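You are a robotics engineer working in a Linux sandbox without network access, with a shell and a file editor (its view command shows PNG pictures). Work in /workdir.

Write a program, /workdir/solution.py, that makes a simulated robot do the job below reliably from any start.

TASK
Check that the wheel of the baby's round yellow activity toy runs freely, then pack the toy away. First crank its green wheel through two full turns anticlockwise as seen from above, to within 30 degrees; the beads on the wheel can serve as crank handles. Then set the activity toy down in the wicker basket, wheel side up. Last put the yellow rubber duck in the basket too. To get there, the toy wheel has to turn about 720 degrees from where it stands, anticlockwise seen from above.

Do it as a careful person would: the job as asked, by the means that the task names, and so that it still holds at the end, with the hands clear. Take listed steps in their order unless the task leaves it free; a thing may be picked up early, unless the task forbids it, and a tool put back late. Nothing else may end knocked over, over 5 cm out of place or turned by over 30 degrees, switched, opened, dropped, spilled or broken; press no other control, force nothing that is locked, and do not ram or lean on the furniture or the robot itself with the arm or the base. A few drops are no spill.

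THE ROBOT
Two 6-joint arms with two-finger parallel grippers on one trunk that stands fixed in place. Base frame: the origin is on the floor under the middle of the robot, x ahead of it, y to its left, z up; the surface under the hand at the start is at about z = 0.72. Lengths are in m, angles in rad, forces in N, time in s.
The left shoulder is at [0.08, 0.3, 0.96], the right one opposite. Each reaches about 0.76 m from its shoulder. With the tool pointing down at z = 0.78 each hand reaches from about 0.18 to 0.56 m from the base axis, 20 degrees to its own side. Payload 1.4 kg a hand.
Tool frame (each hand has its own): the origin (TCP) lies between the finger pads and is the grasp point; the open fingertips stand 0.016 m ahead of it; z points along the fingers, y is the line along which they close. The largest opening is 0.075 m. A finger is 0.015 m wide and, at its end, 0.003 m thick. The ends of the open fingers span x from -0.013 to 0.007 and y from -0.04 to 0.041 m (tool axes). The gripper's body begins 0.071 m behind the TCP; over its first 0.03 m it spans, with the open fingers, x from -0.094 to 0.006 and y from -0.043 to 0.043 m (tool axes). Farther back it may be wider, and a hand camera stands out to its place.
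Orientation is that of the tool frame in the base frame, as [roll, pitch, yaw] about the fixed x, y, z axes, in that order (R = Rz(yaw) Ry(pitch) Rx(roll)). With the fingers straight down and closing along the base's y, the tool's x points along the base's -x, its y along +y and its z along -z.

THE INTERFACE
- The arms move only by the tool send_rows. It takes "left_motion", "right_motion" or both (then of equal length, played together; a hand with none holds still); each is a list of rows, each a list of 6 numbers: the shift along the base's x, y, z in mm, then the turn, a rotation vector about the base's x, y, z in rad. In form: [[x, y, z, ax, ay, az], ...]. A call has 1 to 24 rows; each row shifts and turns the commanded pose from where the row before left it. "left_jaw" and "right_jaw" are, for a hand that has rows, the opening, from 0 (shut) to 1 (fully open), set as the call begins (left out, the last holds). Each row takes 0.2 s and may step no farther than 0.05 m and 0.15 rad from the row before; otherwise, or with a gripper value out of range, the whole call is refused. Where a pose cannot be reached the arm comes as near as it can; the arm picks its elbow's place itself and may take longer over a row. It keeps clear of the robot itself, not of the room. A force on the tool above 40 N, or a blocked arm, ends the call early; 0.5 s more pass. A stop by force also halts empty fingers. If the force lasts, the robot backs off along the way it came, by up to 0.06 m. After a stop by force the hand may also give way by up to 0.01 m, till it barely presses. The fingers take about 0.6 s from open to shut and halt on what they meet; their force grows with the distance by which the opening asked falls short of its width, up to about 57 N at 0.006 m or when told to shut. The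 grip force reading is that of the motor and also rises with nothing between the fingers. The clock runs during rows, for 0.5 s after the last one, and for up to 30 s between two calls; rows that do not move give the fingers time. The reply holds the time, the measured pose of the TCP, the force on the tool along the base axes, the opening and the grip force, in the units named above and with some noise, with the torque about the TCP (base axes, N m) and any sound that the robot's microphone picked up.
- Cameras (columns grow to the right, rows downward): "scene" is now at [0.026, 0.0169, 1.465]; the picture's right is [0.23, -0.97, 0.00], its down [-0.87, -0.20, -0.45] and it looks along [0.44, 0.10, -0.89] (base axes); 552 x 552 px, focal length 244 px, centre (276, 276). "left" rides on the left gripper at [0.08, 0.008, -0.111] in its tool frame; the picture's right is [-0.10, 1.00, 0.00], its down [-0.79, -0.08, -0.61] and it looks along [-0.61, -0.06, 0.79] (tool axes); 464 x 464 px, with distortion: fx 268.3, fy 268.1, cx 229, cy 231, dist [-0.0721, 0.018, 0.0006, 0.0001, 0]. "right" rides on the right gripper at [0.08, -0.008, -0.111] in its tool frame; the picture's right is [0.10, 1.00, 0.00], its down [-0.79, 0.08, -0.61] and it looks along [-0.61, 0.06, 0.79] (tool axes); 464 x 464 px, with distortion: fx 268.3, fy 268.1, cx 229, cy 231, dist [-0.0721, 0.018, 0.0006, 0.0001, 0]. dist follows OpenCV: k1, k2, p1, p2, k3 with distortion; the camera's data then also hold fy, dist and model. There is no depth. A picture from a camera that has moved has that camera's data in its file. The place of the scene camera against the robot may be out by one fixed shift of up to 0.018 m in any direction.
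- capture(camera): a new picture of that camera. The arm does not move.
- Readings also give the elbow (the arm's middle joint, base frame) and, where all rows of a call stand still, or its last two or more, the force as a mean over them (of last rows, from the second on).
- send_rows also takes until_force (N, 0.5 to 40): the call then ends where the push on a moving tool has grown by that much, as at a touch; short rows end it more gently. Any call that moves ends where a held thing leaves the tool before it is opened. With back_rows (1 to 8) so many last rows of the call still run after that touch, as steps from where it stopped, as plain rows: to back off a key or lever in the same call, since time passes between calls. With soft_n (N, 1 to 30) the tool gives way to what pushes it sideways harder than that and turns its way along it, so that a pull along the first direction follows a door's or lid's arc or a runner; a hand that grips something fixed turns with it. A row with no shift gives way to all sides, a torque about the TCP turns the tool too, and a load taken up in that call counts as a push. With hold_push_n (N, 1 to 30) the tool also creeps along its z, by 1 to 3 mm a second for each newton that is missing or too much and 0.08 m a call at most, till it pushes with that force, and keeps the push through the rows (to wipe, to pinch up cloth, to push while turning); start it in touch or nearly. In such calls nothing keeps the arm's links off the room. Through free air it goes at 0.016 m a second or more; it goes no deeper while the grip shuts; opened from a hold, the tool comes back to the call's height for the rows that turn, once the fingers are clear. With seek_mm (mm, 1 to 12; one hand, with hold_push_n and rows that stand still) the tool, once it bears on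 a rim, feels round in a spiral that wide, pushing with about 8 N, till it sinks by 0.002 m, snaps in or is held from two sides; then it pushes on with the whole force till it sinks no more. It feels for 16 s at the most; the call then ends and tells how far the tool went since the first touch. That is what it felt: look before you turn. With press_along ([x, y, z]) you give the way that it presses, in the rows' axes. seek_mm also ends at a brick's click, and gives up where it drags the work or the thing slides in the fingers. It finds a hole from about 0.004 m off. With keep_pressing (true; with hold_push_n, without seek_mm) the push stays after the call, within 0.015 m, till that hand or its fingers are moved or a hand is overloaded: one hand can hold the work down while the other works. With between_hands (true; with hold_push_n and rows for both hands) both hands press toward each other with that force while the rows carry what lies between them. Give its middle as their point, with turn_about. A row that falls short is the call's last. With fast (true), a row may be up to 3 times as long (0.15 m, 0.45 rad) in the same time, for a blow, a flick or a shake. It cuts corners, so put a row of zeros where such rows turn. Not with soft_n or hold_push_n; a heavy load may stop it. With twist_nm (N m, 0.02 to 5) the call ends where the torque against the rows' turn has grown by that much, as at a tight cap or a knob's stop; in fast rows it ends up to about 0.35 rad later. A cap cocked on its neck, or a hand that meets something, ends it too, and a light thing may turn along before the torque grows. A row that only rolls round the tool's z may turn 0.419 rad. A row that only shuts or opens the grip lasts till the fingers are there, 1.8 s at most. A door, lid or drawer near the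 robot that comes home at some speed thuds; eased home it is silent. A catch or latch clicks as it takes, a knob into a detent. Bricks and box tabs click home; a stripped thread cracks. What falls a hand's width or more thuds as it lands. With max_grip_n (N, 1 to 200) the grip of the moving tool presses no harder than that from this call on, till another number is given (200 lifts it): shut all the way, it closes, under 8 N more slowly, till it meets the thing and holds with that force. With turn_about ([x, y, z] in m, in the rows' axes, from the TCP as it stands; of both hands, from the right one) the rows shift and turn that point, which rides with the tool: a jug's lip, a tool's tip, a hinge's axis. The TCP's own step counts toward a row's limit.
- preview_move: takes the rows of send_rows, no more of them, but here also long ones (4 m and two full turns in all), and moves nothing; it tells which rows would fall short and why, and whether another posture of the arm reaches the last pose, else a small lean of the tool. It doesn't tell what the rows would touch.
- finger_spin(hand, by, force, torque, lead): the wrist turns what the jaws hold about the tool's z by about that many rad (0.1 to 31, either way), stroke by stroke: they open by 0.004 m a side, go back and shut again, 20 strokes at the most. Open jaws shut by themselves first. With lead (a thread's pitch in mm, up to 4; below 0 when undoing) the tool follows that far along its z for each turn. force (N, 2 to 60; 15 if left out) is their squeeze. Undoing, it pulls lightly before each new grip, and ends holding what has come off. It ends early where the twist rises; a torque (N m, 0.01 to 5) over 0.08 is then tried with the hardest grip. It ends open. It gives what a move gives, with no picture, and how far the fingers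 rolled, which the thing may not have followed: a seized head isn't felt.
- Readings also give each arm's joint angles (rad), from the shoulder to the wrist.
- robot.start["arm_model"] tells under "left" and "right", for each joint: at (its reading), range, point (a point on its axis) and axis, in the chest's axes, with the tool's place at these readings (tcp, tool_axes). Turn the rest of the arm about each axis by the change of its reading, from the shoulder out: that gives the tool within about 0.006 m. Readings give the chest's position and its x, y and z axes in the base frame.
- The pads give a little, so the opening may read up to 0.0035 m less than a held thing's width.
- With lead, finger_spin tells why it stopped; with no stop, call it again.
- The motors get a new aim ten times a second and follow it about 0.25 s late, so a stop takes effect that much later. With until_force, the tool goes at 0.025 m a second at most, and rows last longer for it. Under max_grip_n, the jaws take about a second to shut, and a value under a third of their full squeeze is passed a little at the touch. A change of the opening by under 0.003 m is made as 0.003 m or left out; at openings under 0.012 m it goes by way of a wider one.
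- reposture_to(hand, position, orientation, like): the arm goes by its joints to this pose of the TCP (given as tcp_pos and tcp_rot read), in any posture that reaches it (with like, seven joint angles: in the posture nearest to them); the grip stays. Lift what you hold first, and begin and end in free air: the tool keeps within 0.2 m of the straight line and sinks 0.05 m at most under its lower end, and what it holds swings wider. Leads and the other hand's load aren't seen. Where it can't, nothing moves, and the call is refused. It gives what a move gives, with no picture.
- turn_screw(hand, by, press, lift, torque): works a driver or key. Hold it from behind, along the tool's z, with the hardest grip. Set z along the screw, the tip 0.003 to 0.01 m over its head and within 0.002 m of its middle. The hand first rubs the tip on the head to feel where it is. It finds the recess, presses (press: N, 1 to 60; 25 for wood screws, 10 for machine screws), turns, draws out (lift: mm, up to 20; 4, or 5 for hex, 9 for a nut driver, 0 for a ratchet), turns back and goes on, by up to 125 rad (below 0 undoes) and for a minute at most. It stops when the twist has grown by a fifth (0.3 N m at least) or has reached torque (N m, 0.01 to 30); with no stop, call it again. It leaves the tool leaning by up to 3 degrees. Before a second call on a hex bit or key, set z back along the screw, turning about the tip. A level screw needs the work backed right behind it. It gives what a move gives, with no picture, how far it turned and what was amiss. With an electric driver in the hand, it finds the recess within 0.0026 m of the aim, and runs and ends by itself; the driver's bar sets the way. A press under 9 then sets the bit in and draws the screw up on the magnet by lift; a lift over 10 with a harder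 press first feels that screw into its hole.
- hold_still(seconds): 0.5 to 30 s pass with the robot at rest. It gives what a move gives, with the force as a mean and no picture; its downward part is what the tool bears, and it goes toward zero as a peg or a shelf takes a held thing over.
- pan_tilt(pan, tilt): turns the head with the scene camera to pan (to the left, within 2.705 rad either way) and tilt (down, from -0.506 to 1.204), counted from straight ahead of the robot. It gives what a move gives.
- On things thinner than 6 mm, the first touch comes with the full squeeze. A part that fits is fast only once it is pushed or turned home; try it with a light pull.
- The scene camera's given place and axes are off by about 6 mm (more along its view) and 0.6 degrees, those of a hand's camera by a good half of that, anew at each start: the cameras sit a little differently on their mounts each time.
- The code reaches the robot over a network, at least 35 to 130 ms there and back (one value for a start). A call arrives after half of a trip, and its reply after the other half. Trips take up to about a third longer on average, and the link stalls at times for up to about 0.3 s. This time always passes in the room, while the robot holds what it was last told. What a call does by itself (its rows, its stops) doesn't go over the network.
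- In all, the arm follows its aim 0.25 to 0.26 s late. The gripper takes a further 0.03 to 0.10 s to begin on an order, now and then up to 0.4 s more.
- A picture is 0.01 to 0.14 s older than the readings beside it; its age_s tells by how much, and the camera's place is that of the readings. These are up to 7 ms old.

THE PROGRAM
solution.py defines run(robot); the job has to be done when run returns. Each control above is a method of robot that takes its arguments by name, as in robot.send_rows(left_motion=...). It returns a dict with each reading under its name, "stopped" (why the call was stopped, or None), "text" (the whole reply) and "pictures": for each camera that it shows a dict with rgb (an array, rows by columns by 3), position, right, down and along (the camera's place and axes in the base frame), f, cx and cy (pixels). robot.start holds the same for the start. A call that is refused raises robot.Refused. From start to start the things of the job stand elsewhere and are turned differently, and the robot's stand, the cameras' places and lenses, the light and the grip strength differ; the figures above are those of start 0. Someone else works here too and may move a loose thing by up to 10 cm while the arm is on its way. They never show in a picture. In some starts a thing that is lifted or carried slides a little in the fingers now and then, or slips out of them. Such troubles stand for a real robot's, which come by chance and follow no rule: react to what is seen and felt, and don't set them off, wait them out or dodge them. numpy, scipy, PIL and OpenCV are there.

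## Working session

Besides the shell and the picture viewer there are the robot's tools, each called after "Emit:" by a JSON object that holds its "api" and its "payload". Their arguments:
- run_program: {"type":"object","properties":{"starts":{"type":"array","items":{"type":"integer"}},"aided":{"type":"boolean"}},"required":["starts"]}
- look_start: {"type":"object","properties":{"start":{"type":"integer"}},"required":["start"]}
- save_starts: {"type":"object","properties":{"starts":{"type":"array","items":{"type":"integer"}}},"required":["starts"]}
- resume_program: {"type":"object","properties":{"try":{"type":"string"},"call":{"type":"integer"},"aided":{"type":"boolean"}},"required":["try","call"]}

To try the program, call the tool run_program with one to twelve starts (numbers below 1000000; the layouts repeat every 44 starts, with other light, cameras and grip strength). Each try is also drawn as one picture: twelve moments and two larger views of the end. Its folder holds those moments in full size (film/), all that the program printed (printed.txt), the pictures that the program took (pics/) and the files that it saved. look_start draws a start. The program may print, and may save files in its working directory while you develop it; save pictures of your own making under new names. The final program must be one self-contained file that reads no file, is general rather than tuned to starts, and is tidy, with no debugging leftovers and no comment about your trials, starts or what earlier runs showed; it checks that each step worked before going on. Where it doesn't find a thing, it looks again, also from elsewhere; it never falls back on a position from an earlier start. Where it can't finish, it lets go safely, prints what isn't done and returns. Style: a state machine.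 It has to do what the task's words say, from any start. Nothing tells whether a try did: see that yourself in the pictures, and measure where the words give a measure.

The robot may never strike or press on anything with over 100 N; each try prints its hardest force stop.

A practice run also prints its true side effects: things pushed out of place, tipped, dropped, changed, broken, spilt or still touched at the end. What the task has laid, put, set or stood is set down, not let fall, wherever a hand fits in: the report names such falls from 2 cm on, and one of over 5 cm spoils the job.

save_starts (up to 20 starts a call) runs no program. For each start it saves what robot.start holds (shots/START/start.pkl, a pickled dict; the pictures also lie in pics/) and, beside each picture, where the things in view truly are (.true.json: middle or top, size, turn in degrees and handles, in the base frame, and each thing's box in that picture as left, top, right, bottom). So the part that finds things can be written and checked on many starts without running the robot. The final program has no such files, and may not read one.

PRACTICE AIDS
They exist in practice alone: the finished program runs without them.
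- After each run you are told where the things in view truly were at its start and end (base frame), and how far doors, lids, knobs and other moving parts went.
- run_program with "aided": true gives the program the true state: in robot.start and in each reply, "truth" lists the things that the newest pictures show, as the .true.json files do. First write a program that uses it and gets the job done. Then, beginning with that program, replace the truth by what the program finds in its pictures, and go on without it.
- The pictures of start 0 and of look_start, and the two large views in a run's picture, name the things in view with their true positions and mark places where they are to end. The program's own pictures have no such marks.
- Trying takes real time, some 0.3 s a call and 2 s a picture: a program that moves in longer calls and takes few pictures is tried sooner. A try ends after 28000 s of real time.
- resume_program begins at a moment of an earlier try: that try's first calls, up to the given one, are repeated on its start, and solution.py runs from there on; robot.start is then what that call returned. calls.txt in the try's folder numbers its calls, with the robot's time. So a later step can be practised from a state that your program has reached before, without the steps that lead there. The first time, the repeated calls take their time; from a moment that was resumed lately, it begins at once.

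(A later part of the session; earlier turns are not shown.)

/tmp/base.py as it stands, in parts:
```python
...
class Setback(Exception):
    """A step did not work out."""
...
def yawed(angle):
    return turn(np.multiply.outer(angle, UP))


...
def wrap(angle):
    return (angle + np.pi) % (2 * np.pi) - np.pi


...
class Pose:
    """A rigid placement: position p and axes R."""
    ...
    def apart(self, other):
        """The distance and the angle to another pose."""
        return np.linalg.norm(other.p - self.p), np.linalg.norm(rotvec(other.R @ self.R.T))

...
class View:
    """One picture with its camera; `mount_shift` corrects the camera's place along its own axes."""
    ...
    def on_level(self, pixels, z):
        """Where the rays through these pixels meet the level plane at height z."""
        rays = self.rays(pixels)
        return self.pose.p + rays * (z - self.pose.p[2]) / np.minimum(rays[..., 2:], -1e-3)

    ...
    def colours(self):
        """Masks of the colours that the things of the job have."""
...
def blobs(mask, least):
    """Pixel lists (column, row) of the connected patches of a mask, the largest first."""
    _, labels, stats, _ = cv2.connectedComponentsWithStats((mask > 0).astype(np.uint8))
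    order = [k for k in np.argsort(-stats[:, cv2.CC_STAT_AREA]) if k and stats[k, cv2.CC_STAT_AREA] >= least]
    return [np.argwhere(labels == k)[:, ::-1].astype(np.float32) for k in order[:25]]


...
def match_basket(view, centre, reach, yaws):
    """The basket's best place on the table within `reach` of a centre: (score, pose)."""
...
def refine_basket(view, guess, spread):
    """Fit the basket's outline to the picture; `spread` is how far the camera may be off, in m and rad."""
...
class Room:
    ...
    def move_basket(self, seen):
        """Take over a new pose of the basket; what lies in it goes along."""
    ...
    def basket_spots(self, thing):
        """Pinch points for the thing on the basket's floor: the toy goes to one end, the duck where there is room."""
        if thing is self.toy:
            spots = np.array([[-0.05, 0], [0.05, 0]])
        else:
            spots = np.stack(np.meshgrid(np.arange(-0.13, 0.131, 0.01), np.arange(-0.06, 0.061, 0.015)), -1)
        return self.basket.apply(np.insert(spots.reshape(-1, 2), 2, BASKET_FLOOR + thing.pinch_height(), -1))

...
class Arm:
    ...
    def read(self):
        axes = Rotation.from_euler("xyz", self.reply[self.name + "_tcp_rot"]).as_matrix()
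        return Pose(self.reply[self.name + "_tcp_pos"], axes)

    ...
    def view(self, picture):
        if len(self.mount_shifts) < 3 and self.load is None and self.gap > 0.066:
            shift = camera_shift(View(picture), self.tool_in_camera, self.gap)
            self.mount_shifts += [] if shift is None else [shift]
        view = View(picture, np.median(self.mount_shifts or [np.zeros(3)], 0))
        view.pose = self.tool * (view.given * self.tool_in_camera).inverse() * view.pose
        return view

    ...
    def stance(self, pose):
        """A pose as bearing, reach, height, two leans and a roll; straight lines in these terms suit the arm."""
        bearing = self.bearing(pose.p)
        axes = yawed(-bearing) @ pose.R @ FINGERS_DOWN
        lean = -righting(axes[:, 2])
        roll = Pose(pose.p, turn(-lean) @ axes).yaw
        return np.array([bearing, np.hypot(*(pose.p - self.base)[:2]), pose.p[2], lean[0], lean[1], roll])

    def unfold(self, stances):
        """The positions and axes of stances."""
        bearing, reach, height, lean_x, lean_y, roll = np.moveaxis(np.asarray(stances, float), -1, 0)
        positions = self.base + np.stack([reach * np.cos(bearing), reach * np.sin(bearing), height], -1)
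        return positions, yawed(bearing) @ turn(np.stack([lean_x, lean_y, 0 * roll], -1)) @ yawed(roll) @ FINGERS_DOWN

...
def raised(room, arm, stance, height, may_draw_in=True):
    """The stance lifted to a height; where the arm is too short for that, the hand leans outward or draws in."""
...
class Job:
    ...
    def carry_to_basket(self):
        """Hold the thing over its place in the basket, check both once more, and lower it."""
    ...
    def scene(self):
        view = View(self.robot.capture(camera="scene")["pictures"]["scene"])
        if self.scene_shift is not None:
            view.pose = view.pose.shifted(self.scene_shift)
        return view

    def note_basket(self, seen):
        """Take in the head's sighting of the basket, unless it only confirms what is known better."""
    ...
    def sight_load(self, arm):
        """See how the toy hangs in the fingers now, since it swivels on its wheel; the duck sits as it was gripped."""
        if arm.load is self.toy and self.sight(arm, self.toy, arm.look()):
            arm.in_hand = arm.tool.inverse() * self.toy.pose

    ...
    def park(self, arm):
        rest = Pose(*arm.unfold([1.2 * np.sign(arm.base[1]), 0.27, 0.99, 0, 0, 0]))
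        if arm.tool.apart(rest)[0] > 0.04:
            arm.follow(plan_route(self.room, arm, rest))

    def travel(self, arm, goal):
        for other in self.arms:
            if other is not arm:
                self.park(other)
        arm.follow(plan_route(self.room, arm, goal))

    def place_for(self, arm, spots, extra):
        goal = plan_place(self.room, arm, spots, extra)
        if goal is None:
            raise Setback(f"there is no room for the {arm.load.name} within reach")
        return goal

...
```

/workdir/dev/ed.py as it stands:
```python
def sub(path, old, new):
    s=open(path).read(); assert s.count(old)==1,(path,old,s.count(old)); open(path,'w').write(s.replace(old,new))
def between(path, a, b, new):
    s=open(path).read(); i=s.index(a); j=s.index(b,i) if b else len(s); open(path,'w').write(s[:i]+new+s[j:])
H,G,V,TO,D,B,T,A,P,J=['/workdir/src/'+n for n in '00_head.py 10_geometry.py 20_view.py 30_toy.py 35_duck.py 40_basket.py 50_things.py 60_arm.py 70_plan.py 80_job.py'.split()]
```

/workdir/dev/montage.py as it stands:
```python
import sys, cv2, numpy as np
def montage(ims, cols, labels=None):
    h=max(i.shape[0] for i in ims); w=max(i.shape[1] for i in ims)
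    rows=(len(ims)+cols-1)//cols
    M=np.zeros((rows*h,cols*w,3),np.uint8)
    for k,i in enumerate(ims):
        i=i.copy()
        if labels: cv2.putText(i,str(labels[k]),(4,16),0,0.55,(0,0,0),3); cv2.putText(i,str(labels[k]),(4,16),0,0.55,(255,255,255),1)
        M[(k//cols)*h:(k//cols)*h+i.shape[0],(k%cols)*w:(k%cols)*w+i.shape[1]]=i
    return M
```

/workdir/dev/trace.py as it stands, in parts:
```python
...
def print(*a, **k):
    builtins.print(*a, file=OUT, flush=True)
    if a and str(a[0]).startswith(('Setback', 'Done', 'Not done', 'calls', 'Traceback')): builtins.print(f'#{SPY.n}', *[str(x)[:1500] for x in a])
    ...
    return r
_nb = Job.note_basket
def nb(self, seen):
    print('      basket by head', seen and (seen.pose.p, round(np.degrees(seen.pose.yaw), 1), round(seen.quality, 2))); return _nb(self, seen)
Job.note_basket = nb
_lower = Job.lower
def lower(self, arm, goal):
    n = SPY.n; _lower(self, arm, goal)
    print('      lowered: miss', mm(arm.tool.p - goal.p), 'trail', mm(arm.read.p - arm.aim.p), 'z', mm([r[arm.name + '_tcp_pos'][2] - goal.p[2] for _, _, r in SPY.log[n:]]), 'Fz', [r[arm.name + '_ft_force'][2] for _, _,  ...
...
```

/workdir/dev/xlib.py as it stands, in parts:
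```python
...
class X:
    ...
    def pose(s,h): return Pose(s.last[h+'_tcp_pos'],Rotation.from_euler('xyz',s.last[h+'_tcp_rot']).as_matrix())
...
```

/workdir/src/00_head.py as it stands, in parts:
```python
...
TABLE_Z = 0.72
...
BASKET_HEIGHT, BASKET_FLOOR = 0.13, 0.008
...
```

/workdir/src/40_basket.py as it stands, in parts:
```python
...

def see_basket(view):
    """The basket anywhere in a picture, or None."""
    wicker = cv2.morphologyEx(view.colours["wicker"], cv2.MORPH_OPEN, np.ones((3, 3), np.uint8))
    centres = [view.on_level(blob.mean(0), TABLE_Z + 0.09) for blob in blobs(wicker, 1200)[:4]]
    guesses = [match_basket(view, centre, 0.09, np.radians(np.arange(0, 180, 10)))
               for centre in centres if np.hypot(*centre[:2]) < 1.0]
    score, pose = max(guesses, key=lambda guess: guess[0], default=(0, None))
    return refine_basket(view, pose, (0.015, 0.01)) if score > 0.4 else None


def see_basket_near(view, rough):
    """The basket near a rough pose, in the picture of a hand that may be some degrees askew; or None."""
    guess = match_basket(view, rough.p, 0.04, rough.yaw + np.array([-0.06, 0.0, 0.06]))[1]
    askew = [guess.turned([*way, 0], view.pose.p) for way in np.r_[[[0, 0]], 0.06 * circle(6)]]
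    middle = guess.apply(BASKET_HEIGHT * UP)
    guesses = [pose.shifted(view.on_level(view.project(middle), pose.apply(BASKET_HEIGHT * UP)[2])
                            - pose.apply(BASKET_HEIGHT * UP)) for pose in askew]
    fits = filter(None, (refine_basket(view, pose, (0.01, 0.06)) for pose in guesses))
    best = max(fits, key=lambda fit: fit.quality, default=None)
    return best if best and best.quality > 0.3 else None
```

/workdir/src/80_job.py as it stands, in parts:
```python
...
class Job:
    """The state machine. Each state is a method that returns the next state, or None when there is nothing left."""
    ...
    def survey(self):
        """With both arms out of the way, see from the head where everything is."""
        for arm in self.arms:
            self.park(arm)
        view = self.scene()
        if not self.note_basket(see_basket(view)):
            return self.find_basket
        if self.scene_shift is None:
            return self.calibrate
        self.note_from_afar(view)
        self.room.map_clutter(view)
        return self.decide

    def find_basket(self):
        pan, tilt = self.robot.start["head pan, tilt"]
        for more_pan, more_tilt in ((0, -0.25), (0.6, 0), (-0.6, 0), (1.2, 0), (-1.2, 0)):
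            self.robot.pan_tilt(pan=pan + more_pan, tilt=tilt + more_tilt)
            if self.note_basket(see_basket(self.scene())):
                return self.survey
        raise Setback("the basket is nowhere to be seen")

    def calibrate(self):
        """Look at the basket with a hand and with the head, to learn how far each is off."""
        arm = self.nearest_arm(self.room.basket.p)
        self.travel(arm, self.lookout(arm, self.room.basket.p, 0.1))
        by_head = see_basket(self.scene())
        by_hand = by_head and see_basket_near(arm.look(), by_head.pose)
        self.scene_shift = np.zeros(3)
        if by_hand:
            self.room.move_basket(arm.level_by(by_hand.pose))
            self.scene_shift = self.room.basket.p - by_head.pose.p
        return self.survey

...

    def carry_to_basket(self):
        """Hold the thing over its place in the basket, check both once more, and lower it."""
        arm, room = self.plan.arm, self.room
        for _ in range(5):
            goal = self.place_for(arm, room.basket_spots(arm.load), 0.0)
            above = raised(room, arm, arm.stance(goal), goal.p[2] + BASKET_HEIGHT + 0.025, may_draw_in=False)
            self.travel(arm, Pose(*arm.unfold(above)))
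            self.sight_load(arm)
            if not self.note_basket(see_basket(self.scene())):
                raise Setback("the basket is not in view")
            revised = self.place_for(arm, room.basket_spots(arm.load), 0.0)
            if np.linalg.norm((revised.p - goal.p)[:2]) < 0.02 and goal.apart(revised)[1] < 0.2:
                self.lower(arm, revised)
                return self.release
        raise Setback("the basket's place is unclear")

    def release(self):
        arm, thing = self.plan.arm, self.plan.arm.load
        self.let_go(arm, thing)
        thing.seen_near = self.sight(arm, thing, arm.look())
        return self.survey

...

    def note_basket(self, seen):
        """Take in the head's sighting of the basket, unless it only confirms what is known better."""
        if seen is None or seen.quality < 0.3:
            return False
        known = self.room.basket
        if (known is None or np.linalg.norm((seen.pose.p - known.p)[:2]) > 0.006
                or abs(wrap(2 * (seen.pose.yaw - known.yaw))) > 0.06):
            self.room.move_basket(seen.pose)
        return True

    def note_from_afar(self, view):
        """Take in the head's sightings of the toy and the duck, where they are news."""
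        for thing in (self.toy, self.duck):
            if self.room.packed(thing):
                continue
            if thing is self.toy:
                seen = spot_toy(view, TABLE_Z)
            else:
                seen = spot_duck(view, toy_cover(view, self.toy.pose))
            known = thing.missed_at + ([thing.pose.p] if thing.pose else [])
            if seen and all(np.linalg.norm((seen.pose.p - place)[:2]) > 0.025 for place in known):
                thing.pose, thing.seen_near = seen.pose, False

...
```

```bash
cd /workdir; cat > dev/t_hidden2.py <<'E'
exec(open('/workdir/dev/load.py').read())
C=pickle.load(open('dev/hidden.pkl','rb'))
rng=np.random.default_rng(0)
def local(view, exp):
    fits=[refine_basket(view, exp, (0.015,0.01))]
    sc,g=match_basket(view, exp.p, 0.1, exp.yaw+np.arange(-0.5,0.51,0.125))
    fits.append(refine_basket(view,g,(0.015,0.01)))
    return fits,sc
def err(f,K): return None if f is None else (round(f.quality,2), int(1000*np.linalg.norm((f.pose.p-K.p)[:2])), int(np.degrees(wrap(2*(f.pose.yaw-K.yaw))/2)))
sel=[c for c in C if c[-1]<0.45][:30]
for run,n,p,R,pic,q in sel:
    v=View(pic); K=Pose(p,R)
    fits,sc=local(v,K)
    print(run,n,round(q,2),'true prior',[err(f,K) for f in fits],round(sc,2),end=' | ')
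    for d in (0.03,0.06,0.1):
        a=rng.uniform(0,6.3); W=Pose(K.p+d*np.array([np.cos(a),np.sin(a),0]),yawed(K.yaw+rng.uniform(-.2,.2)))
        fits,sc=local(v,W); print([err(f,K) for f in fits],end=' ')
    print()
E
python3 dev/t_hidden2.py
python3 - <<'E'
import pickle,cv2,numpy as np
C=pickle.load(open('/workdir/dev/hidden.pkl','rb'))
z=[c for c in C if c[-1]==0]
cv2.imwrite('/workdir/view/h.png',np.hstack([np.asarray(c[4]['rgb'])[...,::-1] for c in z[:2]]))
E
```

```text
013_start60 170 0.39 true prior [(np.float64(0.38), 0, 0), (np.float64(0.39), 0, 0)] 0.51 | [(np.float64(0.39), 0, 0), (np.float64(0.39), 0, 0)] [(np.float64(0.39), 0, 0), (np.float64(0.39), 0, 0)] [None, (np.float64(0.39), 0, 0)] 
013_start60 174 0.36 true prior [(np.float64(0.36), 0, 0), (np.float64(0.36), 0, 0)] 0.49 | [(np.float64(0.36), 0, 0), (np.float64(0.36), 0, 0)] [None, (np.float64(0.36), 0, 0)] [None, (np.float64(0.36), 0, 0)] 
013_start61 354 0.44 true prior [(np.float64(0.43), 1, 0), (np.float64(0.42), 0, 0)] 0.57 | [(np.float64(0.42), 0, 0), (np.float64(0.42), 0, 0)] [None, (np.float64(0.42), 0, 0)] [None, (np.float64(0.38), 8, 5)] 
014_start20 250 0.44 true prior [(np.float64(0.43), 2, 0), (np.float64(0.44), 3, 0)] 0.64 | [(np.float64(0.44), 2, 0), (np.float64(0.44), 3, 0)] [(np.float64(0.28), 45, 0), (np.float64(0.44), 3, 0)] [None, (np.float64(0.44), 3, 0)] 
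014_start22 213 0.39 true prior [(np.float64(0.39), 3, 0), (np.float64(0.37), 3, 0)] 0.55 | [(np.float64(0.39), 4, 0), (np.float64(0.38), 4, 0)] [(np.float64(0.26), 40, 0), (np.float64(0.39), 3, 0)] [None, (np.float64(0.39), 3, 0)] 
014_start27 191 0 true prior [(np.float64(0.25), 2, 0), (np.float64(0.24), 1, 0)] 0.37 | [(np.float64(0.25), 0, 0), (np.float64(0.25), 0, 0)] [None, (np.float64(0.24), 1, 0)] [None, (np.float64(0.18), 174, 0)] 
014_start27 236 0 true prior [(np.float64(0.22), 3, 0), (np.float64(0.22), 2, 0)] 0.4 | [(np.float64(0.22), 3, 0), (np.float64(0.22), 1, 0)] [None, (np.float64(0.21), 2, 0)] [None, (np.float64(0.21), 169, 0)] 
014_start27 290 0 true prior [(np.float64(0.2), 3, 1), (np.float64(0.19), 1, 0)] 0.41 | [(np.float64(0.21), 1, 0), (np.float64(0.2), 1, 0)] [None, (np.float64(0.2), 1, 0)] [None, (np.float64(0.19), 2, 0)] 
014_start27 353 0 true prior [(np.float64(0.19), 1, 0), (np.float64(0.19), 1, 0)] 0.4 | [(np.float64(0.19), 2, 0), (np.float64(0.2), 1, 0)] [None, (np.float64(0.21), 1, 0)] [None, (np.float64(0.19), 1, 0)] 
014_start27 447 0 true prior [(np.float64(0.22), 2, 0), (np.float64(0.24), 1, 0)] 0.4 | [None, (np.float64(0.22), 1, 0)] [(np.float64(0.18), 59, 0), (np.float64(0.22), 1, 0)] [None, (np.float64(0.22), 1, 0)] 
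014_start27 501 0 true prior [(np.float64(0.22), 1, 0), (np.float64(0.21), 0, 0)] 0.41 | [(np.float64(0.21), 0, 0), (np.float64(0.21), 2, 0)] [None, (np.float64(0.21), 1, 0)] [None, (np.float64(0.22), 1, 0)] 
014_start27 544 0 true prior [(np.float64(0.21), 3, 1), (np.float64(0.22), 2, 0)] 0.4 | [(np.float64(0.2), 2, 0), (np.float64(0.21), 2, 1)] [None, (np.float64(0.21), 3, 1)] [None, (np.float64(0.21), 2, 0)] 
014_start27 604 0 true prior [(np.float64(0.24), 2, 0), (np.float64(0.25), 2, 0)] 0.4 | [(np.float64(0.23), 1, 0), (np.float64(0.25), 1, 0)] [(np.float64(0.17), 58, 0), (np.float64(0.26), 1, 0)] [None, (np.float64(0.25), 2, 0)] 
014_start27 659 0 true prior [(np.float64(0.24), 0, 0), (np.float64(0.24), 1, 0)] 0.39 | [(np.float64(0.24), 1, 0), (np.float64(0.24), 1, 0)] [None, (np.float64(0.24), 0, 0)] [None, (np.float64(0.24), 0, 0)] 
```

View /workdir/view/h.png

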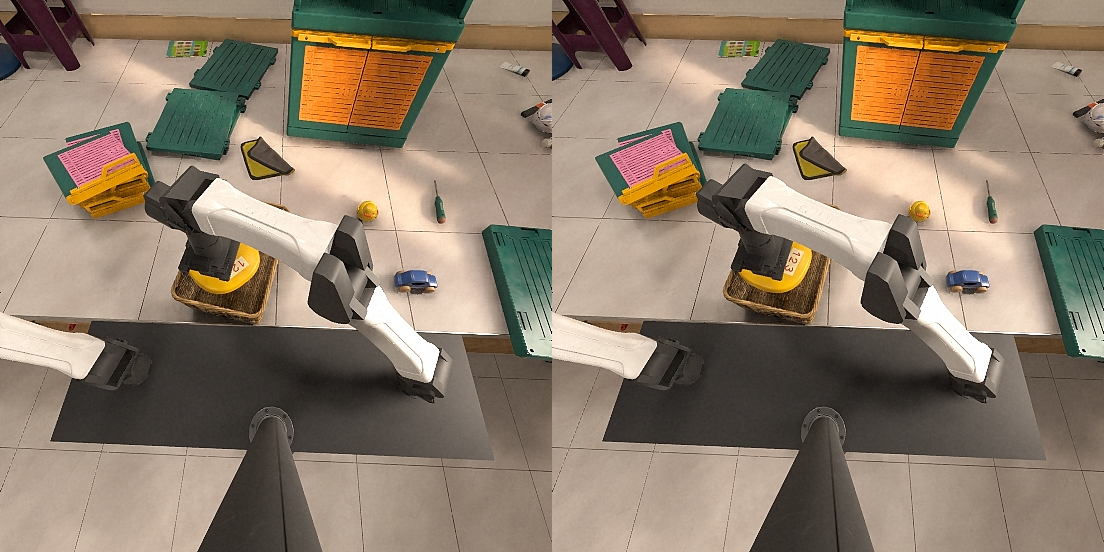

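```bash
cd /workdir; cat > /tmp/e.py <<'E'
exec(open('/workdir/dev/ed.py').read())
between(B,'def see_basket(view):','def see_basket_near','''def see_basket(view, expected=None):
    """The basket in the head's picture, where it is expected or anywhere else; or None."""
    wicker = cv2.morphologyEx(view.colours["wicker"], cv2.MORPH_OPEN, np.ones((3, 3), np.uint8))
    centres = [view.on_level(blob.mean(0), TABLE_Z + 0.09) for blob in blobs(wicker, 1200)[:4]]
    matches = [match_basket(view, centre, 0.09, np.radians(np.arange(0, 180, 10)))
               for centre in centres if np.hypot(*centre[:2]) < 1.0]
    score, pose = max(matches, key=lambda match: match[0], default=(0, None))
    guesses = [pose] if score > 0.4 else []
    if expected:
        guesses += [expected, match_basket(view, expected.p, 0.1, expected.yaw + np.linspace(-0.5, 0.5, 9))[1]]
    return best_of(refine_basket(view, guess, (0.015, 0.01)) for guess in guesses)


''')
sub(B,'''    fits = filter(None, (refine_basket(view, pose, (0.01, 0.06)) for pose in guesses))
    best = max(fits, key=lambda fit: fit.quality, default=None)
''','''    best = best_of(refine_basket(view, pose, (0.01, 0.06)) for pose in guesses)
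''')
sub(B,'def see_basket(view, expected','''def best_of(sightings):
    return max(filter(None, sightings), key=lambda sighting: sighting.quality, default=None)


def see_basket(view, expected''')
E
python3 /tmp/e.py
cat > dev/t_hidden2.py <<'E'
exec(open('/workdir/dev/load.py').read())
C=pickle.load(open('dev/hidden.pkl','rb'))
rng=np.random.default_rng(0)
def off(a,b): return np.linalg.norm((a.p-b.p)[:2])+0.1*abs(wrap(2*(a.yaw-b.yaw))/2)
from collections import Counter
cnt=Counter(); t0=time.time()
for run,n,p,R,pic,q in [c for c in C if c[-1]<0.55]:
    v=View(pic); K=Pose(p,R)
    for d in (0,0.03,0.06,0.1,0.06):
        a=rng.uniform(0,6.3); W=Pose(K.p+d*np.array([np.cos(a),np.sin(a),0]),yawed(K.yaw+rng.uniform(-.2,.2)*(d>0)*rng.integers(2)))
        s=see_basket(v,W)
        if s is None: res='unclear'
        elif s.quality>=0.3: res='new ok' if off(s.pose,K)<0.012 else 'new WRONG'
        elif s.quality>0.15 and off(s.pose,W)<0.012: res='conf ok' if d==0 else 'conf WRONG'
        else: res='unclear'
        cnt[d,res]+=1
        if 'WRONG' in res or (d==0 and res=='unclear'): print(run,n,d,res,s and (s.quality,off(s.pose,K)))
print(sorted(cnt.items()),time.time()-t0)
E
python3 dev/t_hidden2.py
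```

```text
014_start21 311 0 new WRONG (np.float64(0.5555555555555556), np.float64(0.018738086071807783))
014_start21 311 0.03 new WRONG (np.float64(0.5648148148148148), np.float64(0.018418056475194185))
014_start21 311 0.06 new WRONG (np.float64(0.5555555555555556), np.float64(0.018404073226137515))
014_start21 311 0.1 new WRONG (np.float64(0.5555555555555556), np.float64(0.01848208104767484))
014_start21 311 0.06 new WRONG (np.float64(0.5555555555555556), np.float64(0.018260418543737188))
[((0, 'conf ok'), 9), ((0, 'new WRONG'), 1), ((0, 'new ok'), 34), ((0.03, 'new WRONG'), 1), ((0.03, 'new ok'), 34), ((0.03, 'unclear'), 9), ((0.06, 'new WRONG'), 2), ((0.06, 'new ok'), 68), ((0.06, 'unclear'), 18), ((0.1, 'new WRONG'), 1), ((0.1, 'new ok'), 34), ((0.1, 'unclear'), 9)] 32.12560296058655
```

```bash
cd /workdir; cat > /tmp/e.py <<'E'
exec(open('/workdir/dev/ed.py').read())
sub(J,'''        if not self.note_basket(see_basket(view)):
            return self.find_basket''','''        if not self.note_basket(view):
            return self.find_basket''')
sub(J,'''            if self.note_basket(see_basket(self.scene())):
                return self.survey''','''            if self.note_basket(self.scene()):
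                return self.survey''')
sub(J,"by_head = see_basket(self.scene())","by_head = see_basket(self.scene(), self.room.basket)")
between(J,'    def carry_to_basket','    def release','''    def carry_to_basket(self):
        """Hold the thing over its place in the basket, check both once more, and lower it."""
        arm, room, basket_seen = self.plan.arm, self.room, False
        for _ in range(5):
            goal = self.place_for(arm, room.basket_spots(arm.load), 0.0)
            above = raised(room, arm, arm.stance(goal), goal.p[2] + BASKET_HEIGHT + 0.025, may_draw_in=False)
            self.travel(arm, Pose(*arm.unfold(above)))
            self.sight_load(arm)
            if not self.note_basket(self.scene()) and not basket_seen:
                self.park(arm)
                basket_seen = self.note_basket(self.scene())
                continue
            revised = self.place_for(arm, room.basket_spots(arm.load), 0.0)
            if np.linalg.norm((revised.p - goal.p)[:2]) < 0.02 and goal.apart(revised)[1] < 0.2:
                self.lower(arm, revised)
                return self.release
        raise Setback("the basket's place is unclear")

''')
between(J,'    def note_basket','    def note_from_afar','''    def note_basket(self, view):
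        """Check the basket's place in the head's picture; a part of it can confirm that place, but not change it."""
        known = self.room.basket
        seen = see_basket(view, known)
        if seen is None:
            return False
        change = np.inf if known is None else max(np.linalg.norm((seen.pose.p - known.p)[:2]),
                                                  0.1 * abs(wrap(2 * (seen.pose.yaw - known.yaw))))
        if seen.quality < 0.3:
            return seen.quality > 0.15 and change < 0.012
        if change > 0.006:
            self.room.move_basket(seen.pose)
        return True

''')
sub('/workdir/dev/trace.py','''_nb = Job.note_basket
def nb(self, seen):
    print('      basket by head', seen and (seen.pose.p, round(np.degrees(seen.pose.yaw), 1), round(seen.quality, 2))); return _nb(self, seen)
Job.note_basket = nb
''','''_sb = see_basket
def see_basket(view, expected=None):
    seen = _sb(view, expected)
    print('      basket by head', seen and (seen.pose.p, round(np.degrees(seen.pose.yaw), 1), round(seen.quality, 2))); return seen
''')
E
python3 /tmp/e.py; ls shots | tr '\n' ' '; cat dev/tr.sh; grep -h "plan " runs/014_start2[138]/trace.txt runs/013_start47/trace.txt
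```

```text
0 1 10 11 12 13 14 15 16 17 18 19 2 3 4 5 6 7 8 9 #!/bin/bash
# tr.sh RUN from to
awk -v a=$2 -v b=$3 '/^\[/{n=$0; sub(/^\[ */,"",n); n=n+0} n>=a && n<=b' /workdir/runs/$1/trace.txt | grep -v "TEXT \['stopped\|^      basket (" | sed 's/  */ /g; s/\[ /[/g' | cut -c1-${4:-215}
      plan right activity toy cost 8.4 yaw -49 tilt 24 stroke 100 stop False
      plan right activity toy cost 13.1 yaw 0 tilt 24 stroke 0 stop True
      plan right activity toy cost 13.5 yaw 0 tilt 24 stroke 0 stop True
      plan right activity toy cost 4.7 yaw -55 tilt 16 stroke 150 stop False
      plan right activity toy cost 4.2 yaw -55 tilt 16 stroke 150 stop False
      plan right activity toy cost 4.7 yaw -56 tilt 16 stroke 150 stop False
      plan right activity toy cost 5.0 yaw -56 tilt 16 stroke 150 stop False
      plan right activity toy cost 5.8 yaw -46 tilt 16 stroke 130 stop False
      plan right activity toy cost 5.7 yaw -46 tilt 24 stroke 130 stop False
      plan right activity toy cost 6.5 yaw -46 tilt 24 stroke 120 stop False
      plan right activity toy cost 6.2 yaw -46 tilt 24 stroke 130 stop False
      plan right activity toy cost 7.7 yaw -47 tilt 24 stroke 120 stop False
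      plan right activity toy cost 7.7 yaw -37 tilt 24 stroke 120 stop False
      plan right activity toy cost 7.4 yaw -27 tilt 24 stroke 81 stop False
      plan right activity toy cost 8.6 yaw -27 tilt 24 stroke 81 stop False
      plan left activity toy cost 9.0 yaw 40 tilt 24 stroke 0 stop False
      plan left activity toy cost 7.1 yaw 40 tilt 24 stroke 0 stop False
      plan left activity toy cost 3.8 yaw 41 tilt 8 stroke -30 stop False
      plan right rubber duck cost 13.0 yaw -32 tilt 40 stroke 0 stop True
      plan right rubber duck cost 13.1 yaw -23 tilt 40 stroke 0 stop True
      plan right rubber duck cost 4.8 yaw -52 tilt 8 stroke 0 stop False
      plan right activity toy cost 3.5 yaw -101 tilt 0 stroke 180 stop False
      plan right activity toy cost 3.0 yaw -105 tilt 0 stroke 180 stop False
      plan right activity toy cost 3.0 yaw -105 tilt 0 stroke 180 stop False
      plan right activity toy cost 3.0 yaw -103 tilt 0 stroke 180 stop False
      plan right activity toy cost 3.0 yaw -103 tilt 0 stroke 179 stop False
      plan right activity toy cost 7.0 yaw -47 tilt 0 stroke 0 stop True
      plan right activity toy cost 5.9 yaw -50 tilt 0 stroke 0 stop True
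      plan left activity toy cost 4.9 yaw 111 tilt 0 stroke 0 stop False
      plan left activity toy cost 3.3 yaw 111 tilt 0 stroke 0 stop False
      plan right rubber duck cost 11.8 yaw -25 tilt 32 stroke 0 stop True
      plan right rubber duck cost 8.4 yaw -5 tilt 24 stroke 0 stop True
      plan right rubber duck cost 12.2 yaw 25 tilt 32 stroke 0 stop True
      plan right rubber duck cost 11.0 yaw 26 tilt 32 stroke 0 stop True
      plan right rubber duck cost 10.8 yaw -44 tilt 32 stroke 0 stop True
      plan right rubber duck cost 9.0 yaw 26 tilt 24 stroke 0 stop True
      plan left rubber duck cost 4.5 yaw 36 tilt 16 stroke 0 stop False
      plan left rubber duck cost 3.5 yaw 25 tilt 16 stroke 0 stop False
      plan right activity toy cost 6.5 yaw -58 tilt 24 stroke 120 stop False
      plan right activity toy cost 5.3 yaw -59 tilt 16 stroke 120 stop False
      plan right activity toy cost 8.7 yaw -29 tilt 24 stroke 100 stop False
      plan right activity toy cost 8.1 yaw -29 tilt 16 stroke 100 stop False
      plan right activity toy cost 7.4 yaw -89 tilt 8 stroke 180 stop False
      plan right activity toy cost 8.5 yaw -30 tilt 24 stroke 100 stop False
      plan right activity toy cost 7.6 yaw -30 tilt 8 stroke 140 stop False
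      plan right activity toy cost 7.3 yaw 0 tilt 8 stroke 110 stop False
      plan right activity toy cost 7.8 yaw 0 tilt 8 stroke 110 stop False
      plan right activity toy cost 8.9 yaw -40 tilt 24 stroke 110 stop False
      plan right activity toy cost 5.2 yaw 30 tilt 24 stroke 31 stop False
      plan left activity toy cost 6.7 yaw 6 tilt 24 stroke 0 stop False
      plan right rubber duck cost 4.3 yaw 79 tilt 0 stroke 0 stop True
      plan left rubber duck cost 2.1 yaw 104 tilt 0 stroke 0 stop False
      plan left rubber duck cost 1.1 yaw 105 tilt 0 stroke 0 stop False
      plan right activity toy cost 3.5 yaw -106 tilt 0 stroke 180 stop False
      plan right activity toy cost 3.0 yaw -97 tilt 0 stroke 180 stop False
      plan right activity toy cost 3.0 yaw -97 tilt 0 stroke 180 stop False
      plan right activity toy cost 3.0 yaw -106 tilt 0 stroke 180 stop False
      plan right activity toy cost 3.0 yaw -106 tilt 0 stroke 177 stop False
      plan right activity toy cost 6.6 yaw -46 tilt 0 stroke 0 stop True
      plan left activity toy cost 4.6 yaw 24 tilt 8 stroke 0 stop False
      plan left activity toy cost 3.8 yaw 25 tilt 16 stroke 0 stop False
      plan right rubber duck cost 10.8 yaw -42 tilt 32 stroke 0 stop True
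      plan right rubber duck cost 9.0 yaw -32 tilt 24 stroke 0 stop True
      plan right rubber duck cost 13.1 yaw 8 tilt 24 stroke 0 stop True
      plan right rubber duck cost 11.8 yaw 8 tilt 24 stroke 0 stop True
      plan left rubber duck cost 4.1 yaw -6 tilt 16 stroke 0 stop False
      plan left rubber duck cost 3.2 yaw -15 tilt 16 stroke 0 stop False
```

```bash
cd /workdir; time python3 dev/t_plan.py $(ls shots | sort -n | tr '\n' ' ') 2>&1 | cut -c1-260
```

```text
0 crank: r c7.3 yaw-54 tilt24 stroke 110
     activity toy: r c9.9 yaw-34 tilt24 STOP -> [ 0.431 -0.023] clr 0.036 slack 0.88 | l c4.3 yaw11 tilt8 in -> [ 0.05 -0.  ] clr 0.027 slack 1.16 | 
     rubber duck: r c6.5 yaw16 tilt16 STOP -> [ 0.416 -0.027] clr 0.040 slack 0.96 | l c3.8 yaw81 tilt0 in -> [-0.094  0.03 ] clr 0.015 slack 0.68 |  7.2s
1 crank: r c4.1 yaw-93 tilt8 stroke 180
     activity toy: r c9.4 yaw-103 tilt0 STOP -> [ 0.404 -0.11 ] clr 0.033 slack 0.44 | l c5.6 yaw0 tilt16 in -> [-0.05 -0.  ] clr 0.033 slack 0.87 | 
     rubber duck: r c5.9 yaw-9 tilt0 STOP -> [ 0.397 -0.099] clr 0.040 slack 1.20 | l c4.7 yaw30 tilt16 in -> [0.094 0.021] clr 0.015 slack 0.98 |  5.0s
2 crank: r c3.8 yaw-86 tilt0 stroke 180
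     activity toy: l c4.2 yaw102 tilt0 in -> [0.05 0.  ] clr 0.023 slack 1.02 | 
     rubber duck: r c8.7 yaw-36 tilt24 STOP -> [ 0.389 -0.055] clr 0.034 slack 0.89 | r c5.1 yaw-65 tilt0 STOP -> [ 0.349 -0.055] clr 0.026 slack 0.97 | l c4.7 yaw20 tilt0 in -> [-0.1   -0.043] clr 0.018 slack 0.63 |  11.9s
3 crank: r c3.5 yaw-106 tilt0 stroke 180
     activity toy: r c6.4 yaw-26 tilt0 STOP -> [ 0.421 -0.052] clr 0.033 slack 0.64 | l c4.3 yaw24 tilt8 in -> [0.05 0.  ] clr 0.029 slack 0.91 | 
     rubber duck: r c11.4 yaw-32 tilt32 STOP -> [ 0.428 -0.046] clr 0.040 slack 0.67 | l c3.8 yaw3 tilt8 in -> [-0.096 -0.038] clr 0.014 slack 0.76 |  6.2s
4 crank: r c8.6 yaw-43 tilt24 stroke 90
     activity toy: r c11.8 yaw-23 tilt24 STOP -> [ 0.477 -0.033] clr 0.036 slack 0.83 | l c5.3 yaw9 tilt16 in -> [-0.05  0.  ] clr 0.043 slack 0.87 | 
     rubber duck: r c19.5 yaw8 tilt48 STOP -> [ 0.444 -0.023] clr 0.038 slack 0.66 | l c4.1 yaw-102 tilt0 in -> [0.096 0.009] clr 0.016 slack 1.11 |  4.6s
5 crank: r c4.0 yaw-106 tilt8 stroke 180
     activity toy: l c4.4 yaw37 tilt8 in -> [-0.05 -0.  ] clr 0.029 slack 1.06 | 
     rubber duck: r c5.1 yaw-57 tilt0 STOP -> [ 0.463 -0.023] clr 0.040 slack 0.45 | l c4.1 yaw-2 tilt8 in -> [0.096 0.038] clr 0.014 slack 0.69 |  5.1s
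6 crank: r c3.5 yaw-103 tilt0 stroke 180
     activity toy: l c6.6 yaw-25 tilt24 in -> [0.05 0.  ] clr 0.040 slack 0.84 | 
     rubber duck: r c6.8 yaw16 tilt16 STOP -> [ 0.358 -0.081] clr 0.029 slack 1.08 | l c3.4 yaw-90 tilt0 in -> [-0.096 -0.038] clr 0.017 slack 0.40 |  4.9s
7 crank: r c3.7 yaw-68 tilt0 stroke 170
     activity toy: l c3.7 yaw66 tilt0 in -> [0.05 0.  ] clr 0.023 slack 0.95 | 
     rubber duck: r c7.3 yaw-3 tilt16 STOP -> [ 0.392 -0.063] clr 0.040 slack 1.04 | l c5.7 yaw-114 tilt0 in -> [-0.096  0.03 ] clr 0.010 slack 0.31 |  4.9s
8 crank: r c3.5 yaw-102 tilt0 stroke 180
     activity toy: l c4.9 yaw46 tilt16 in -> [0.05 0.  ] clr 0.036 slack 0.86 | 
     rubber duck: r c13.6 yaw18 tilt32 STOP -> [ 0.428 -0.022] clr 0.040 slack 1.04 | l c2.9 yaw103 tilt0 in -> [-0.099 -0.018] clr 0.016 slack 1.07 |  4.8s
9 crank: r c4.8 yaw-75 tilt0 stroke 180
     activity toy: r c3.5 yaw-65 tilt0 in -> [-0.05  0.  ] clr 0.023 slack 0.50 | 
     rubber duck: r c4.4 yaw-54 tilt0 in -> [ 0.096 -0.032] clr 0.016 slack 0.37 |  3.1s
10 crank: r c3.5 yaw-107 tilt0 stroke 180
     activity toy: l c6.8 yaw41 tilt24 in -> [-0.05  0.  ] clr 0.039 slack 0.88 | 
     rubber duck: r c9.1 yaw3 tilt24 STOP -> [ 0.446 -0.015] clr 0.040 slack 1.00 | l c3.1 yaw-99 tilt0 in -> [ 0.096 -0.03 ] clr 0.015 slack 0.60 |  5.8s
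11 crank: r c3.6 yaw-109 tilt0 stroke 180
     activity toy: l c5.2 yaw19 tilt16 in -> [0.05 0.  ] clr 0.032 slack 1.06 | 
     rubber duck: r c11.7 yaw10 tilt32 STOP -> [ 0.43  -0.037] clr 0.040 slack 0.94 | l c3.1 yaw-96 tilt0 in -> [-0.097  0.029] clr 0.017 slack 0.81 |  6.2s
12 crank: r c4.5 yaw-91 tilt8 stroke 180
     activity toy: l c6.2 yaw39 tilt24 in -> [0.05 0.  ] clr 0.043 slack 0.81 | 
     rubber duck: r c8.8 yaw60 tilt24 STOP -> [ 0.444 -0.023] clr 0.036 slack 1.03 | l c5.2 yaw-102 tilt0 in -> [-0.095  0.036] clr 0.017 slack 0.59 |  5.0s
13 crank: r c3.5 yaw-78 tilt0 stroke 180
     activity toy: r c7.3 yaw-68 tilt0 STOP -> [ 0.383 -0.076] clr 0.029 slack 0.69 | l c4.5 yaw69 tilt8 in -> [ 0.05 -0.  ] clr 0.025 slack 1.08 | 
     rubber duck: r c12.3 yaw7 tilt32 STOP -> [ 0.417 -0.048] clr 0.037 slack 0.94 | l c3.3 yaw-94 tilt0 in -> [-0.099  0.028] clr 0.018 slack 0.95 |  8.2s
15 crank: r c3.9 yaw-98 tilt8 stroke 180
     activity toy: r c6.6 yaw-108 tilt0 STOP -> [ 0.43 -0.03] clr 0.033 slack 0.30 | l c3.9 yaw42 tilt8 in -> [-0.05  0.  ] clr 0.030 slack 0.99 | 
     rubber duck: r c4.2 yaw-37 tilt0 STOP -> [ 0.442 -0.041] clr 0.040 slack 0.64 | l c3.9 yaw22 tilt8 in -> [0.096 0.037] clr 0.014 slack 0.78 |  6.5s
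16 crank: r c3.5 yaw-77 tilt0 stroke 180
     activity toy: l c5.9 yaw7 tilt16 in -> [ 0.05 -0.  ] clr 0.043 slack 0.77 | 
     rubber duck: r c6.2 yaw19 tilt16 STOP -> [ 0.409 -0.048] clr 0.028 slack 1.08 | l c3.1 yaw-107 tilt0 in -> [-0.097 -0.025] clr 0.017 slack 0.32 |  4.4s
17 crank: l c3.6 yaw-71 tilt0 stroke 180
     activity toy: l c3.5 yaw59 tilt0 in -> [ 0.05 -0.  ] clr 0.023 slack 1.20 | 
     rubber duck: r c6.0 yaw43 tilt0 STOP -> [ 0.426 -0.006] clr 0.040 slack 0.41 | l c4.1 yaw102 tilt0 in -> [-0.089  0.044] clr 0.013 slack 0.36 |  4.6s
18 crank: l c6.9 yaw-105 tilt16 stroke 110
     activity toy: l c4.0 yaw5 tilt8 in -> [0.05 0.  ] clr 0.027 slack 1.10 | 
     rubber duck: r c5.2 yaw-102 tilt0 STOP -> [ 0.337 -0.13 ] clr 0.040 slack 0.36 | l c3.9 yaw-3 tilt8 in -> [-0.096 -0.037] clr 0.013 slack 0.53 |  5.4s
19 crank: l c3.7 yaw-82 tilt8 stroke 180
     activity toy: l c4.1 yaw38 tilt8 in -> [0.05 0.  ] clr 0.035 slack 0.84 | 
     rubber duck: r c10.2 yaw4 tilt32 STOP -> [ 0.437 -0.043] clr 0.040 slack 0.94 | l c3.6 yaw-106 tilt0 in -> [-0.096  0.03 ] clr 0.015 slack 1.01 |  5.6s
real	1m53.138s
user	1m44.823s
sys	0m8.472s
```

Emit:
{"api": "save_starts", "payload": {"starts": [20,21,22,23,24,25,26,27,28,29,30,31]}}

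```text
shots/20: start.pkl, pics/000_scene.true.json, pics/000_right.true.json, pics/000_left.true.json
shots/21: start.pkl, pics/000_scene.true.json, pics/000_right.true.json, pics/000_left.true.json
shots/22: start.pkl, pics/000_scene.true.json, pics/000_right.true.json, pics/000_left.true.json
shots/23: start.pkl, pics/000_scene.true.json, pics/000_right.true.json, pics/000_left.true.json
shots/24: start.pkl, pics/000_scene.true.json, pics/000_right.true.json, pics/000_left.true.json
shots/25: start.pkl, pics/000_scene.true.json, pics/000_right.true.json, pics/000_left.true.json
shots/26: start.pkl, pics/000_scene.true.json, pics/000_right.true.json, pics/000_left.true.json
shots/27: start.pkl, pics/000_scene.true.json, pics/000_right.true.json, pics/000_left.true.json
shots/28: start.pkl, pics/000_scene.true.json, pics/000_right.true.json, pics/000_left.true.json
shots/29: start.pkl, pics/000_scene.true.json, pics/000_right.true.json, pics/000_left.true.json
shots/30: start.pkl, pics/000_scene.true.json, pics/000_right.true.json, pics/000_left.true.json
shots/31: start.pkl, pics/000_scene.true.json, pics/000_right.true.json, pics/000_left.true.json
```

```bash
cd /workdir; cat dev/t_wobble2.py; python3 dev/t_wobble2.py 01 2>&1 | tail -40
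```

```text
import pickle, sys, glob, numpy as np
np.set_printoptions(precision=3, suppress=True, linewidth=220)
rows = []
for path in sorted(glob.glob(f'runs/{sys.argv[1] if len(sys.argv) > 1 else "01[0-9]"}_*/log.pkl')):
    try: start, log, views = pickle.load(open(path, 'rb'))
    except Exception as e: continue
    prev = start; last = ''
    for n, (name, k, r) in enumerate(log, 1):
        for x in ('left', 'right'):
            if name == 'send_rows' and x + '_motion' in k and len(k[x + '_motion']) == 1 and x + '_jaw' not in k and r[x + '_finger_gap'] > 0.064 and prev[x + '_finger_gap'] > 0.064:
                step = np.array(k[x + '_motion'][0][:3])
                d = 1000 * (np.array(r[x + '_tcp_pos']) - prev[x + '_tcp_pos'])
                over = np.linalg.norm(d - step * np.clip(d @ step / (step @ step + 1e-9), 0, 1))
                if np.linalg.norm(step) < 8: rows.append((over, *prev[x + '_joint angles'], prev[x + '_tcp_pos'][2], path[5:-8], n))
        if 'left_tcp_pos' in r: prev = r
A = np.array([r[:9] for r in rows], float)
print(len(A))
for lo in np.arange(0.3, 2.9, 0.05):
    m = (A[:, 4] >= lo) & (A[:, 4] < lo + 0.05)
    if m.any() and lo < 1.3: print(f'{lo:.2f} n {m.sum():4d} median {np.median(A[m, 0]):.2f} p90 {np.percentile(A[m, 0], 90):.2f} max {A[m, 0].max():.1f}')
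for r in sorted(rows, key=lambda r: -r[0])[:40]: print(np.array(r[:9]), r[9:])
0
Traceback (most recent call last):
  File "/workdir/dev/t_wobble2.py", line 19, in <module>
    m = (A[:, 4] >= lo) & (A[:, 4] < lo + 0.05)
         ~^^^^^^
IndexError: too many indices for array: array is 1-dimensional, but 2 were indexed
```

```bash
cd /workdir; python3 dev/t_wobble2.py 2>&1 | head -50
```

```text
4276
0.40 n    2 median 0.91 p90 0.94 max 1.0
0.45 n    2 median 14.11 p90 23.34 max 25.6
0.55 n   14 median 2.45 p90 6.30 max 17.6
0.60 n   64 median 1.17 p90 3.13 max 14.9
0.65 n   54 median 0.95 p90 3.99 max 12.8
0.70 n  101 median 1.52 p90 4.68 max 15.0
0.75 n   90 median 1.15 p90 3.47 max 17.4
0.80 n  232 median 1.16 p90 4.41 max 13.5
0.85 n  386 median 1.22 p90 3.37 max 23.2
0.90 n  391 median 1.26 p90 3.48 max 7.8
0.95 n  411 median 1.12 p90 3.01 max 7.3
1.00 n  417 median 1.11 p90 3.18 max 17.2
1.05 n  239 median 1.04 p90 2.35 max 8.2
1.10 n   81 median 1.14 p90 2.84 max 6.2
1.15 n  149 median 1.10 p90 2.89 max 6.6
1.20 n   64 median 1.08 p90 2.79 max 3.9
1.25 n  107 median 1.03 p90 2.59 max 8.3
1.30 n   95 median 0.70 p90 2.12 max 7.2
[25.649  0.065  1.34   0.     0.482  0.888  1.798  0.548  0.783] ('013_start47', 270)
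[23.214 -0.009  1.157  0.     0.878  0.489  1.477 -0.159  0.789] ('011_start11', 263)
[17.615  0.08   1.288  0.     0.555  0.782  1.593  0.077  0.795] ('014_start23', 249)
[17.371  0.51   1.194  0.     0.775  0.867  1.824  0.833  0.777] ('012_start44', 193)
[17.178 -0.037  1.082  0.     1.042  0.501  1.901  0.583  0.78 ] ('012_start47', 386)
[15.    -0.012  1.244  0.     0.721  0.686  1.293 -0.468  0.776] ('012_start52', 219)
[14.922  0.059  1.279  0.     0.613  0.822  1.796  0.541  0.78 ] ('013_start47', 262)
[13.484  0.087  1.159  0.     0.812  0.894  1.52  -0.262  0.783] ('010_start6', 216)
[13.152  0.12   1.145  0.     0.857  0.679  1.567 -0.056  0.786] ('011_start10', 224)
[12.754  0.524  1.25   0.     0.653  1.059  1.587 -0.005  0.776] ('014_start28', 310)
[12.093  0.129  1.161  0.     0.824  0.7    1.573 -0.051  0.786] ('012_start54', 235)
[11.432  0.054  1.133  0.     0.892  0.803  1.557  0.063  0.777] ('012_start51', 256)
[10.869 -0.01   1.246  0.     0.723  0.688  1.299 -0.464  0.774] ('012_start52', 215)
[10.257  0.487  1.218  0.     0.703  1.161  1.721  1.531  0.779] ('014_start28', 154)
[10.24   0.49   1.199  0.     0.756  0.934  1.864  0.988  0.778] ('012_start44', 125)
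[10.091  0.513  1.25   0.     0.656  1.061  1.648  0.508  0.775] ('014_start28', 280)
[10.048 -0.01   1.251  0.     0.696  0.702  1.293 -0.461  0.779] ('012_start52', 213)
[ 9.857 -0.131  1.173  0.     0.813  0.714  1.724  0.36   0.783] ('010_start3', 233)
[ 9.625 -0.003  1.192  0.     0.833  0.496  1.48  -0.152  0.784] ('012_start55', 199)
[8.586 0.517 1.045 0.    1.042 0.761 1.71  0.499 0.781] ('014_start28', 105)
[ 8.328  0.024  1.148  0.     0.836  0.695  1.354 -0.459  0.792] ('014_start23', 297)
[ 8.289  0.499  0.929  0.     1.29   0.513  1.361 -0.504  0.782] ('014_start28', 413)
[8.264 0.747 1.152 0.    0.81  1.052 1.628 0.569 0.785] ('014_start29', 244)
[8.21  0.52  1.042 0.    1.054 0.745 1.714 0.497 0.78 ] ('014_start28', 128)
[7.981 0.194 1.066 0.    0.763 1.309 1.702 1.583 0.839] ('012_start45', 19)
[ 7.911 -0.009  1.169  0.     0.852  0.499  1.477 -0.159  0.79 ] ('011_start11', 258)
[ 7.832  0.799  1.15   0.     0.836  0.824  1.513 -0.058  0.783] ('012_start52', 157)
[ 7.801  0.981  1.112  0.     0.918  1.133  1.569 -1.463  0.782] ('012_start50', 264)
[7.656 0.517 0.803 0.    1.29  0.812 1.742 0.489 0.83 ] ('014_start21', 258)
[7.587 0.056 1.26  0.    0.661 0.798 1.798 0.539 0.777] ('013_start47', 257)
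[7.31  0.517 1.047 0.    1.028 0.766 1.71  0.501 0.784] ('014_start28', 100)
```

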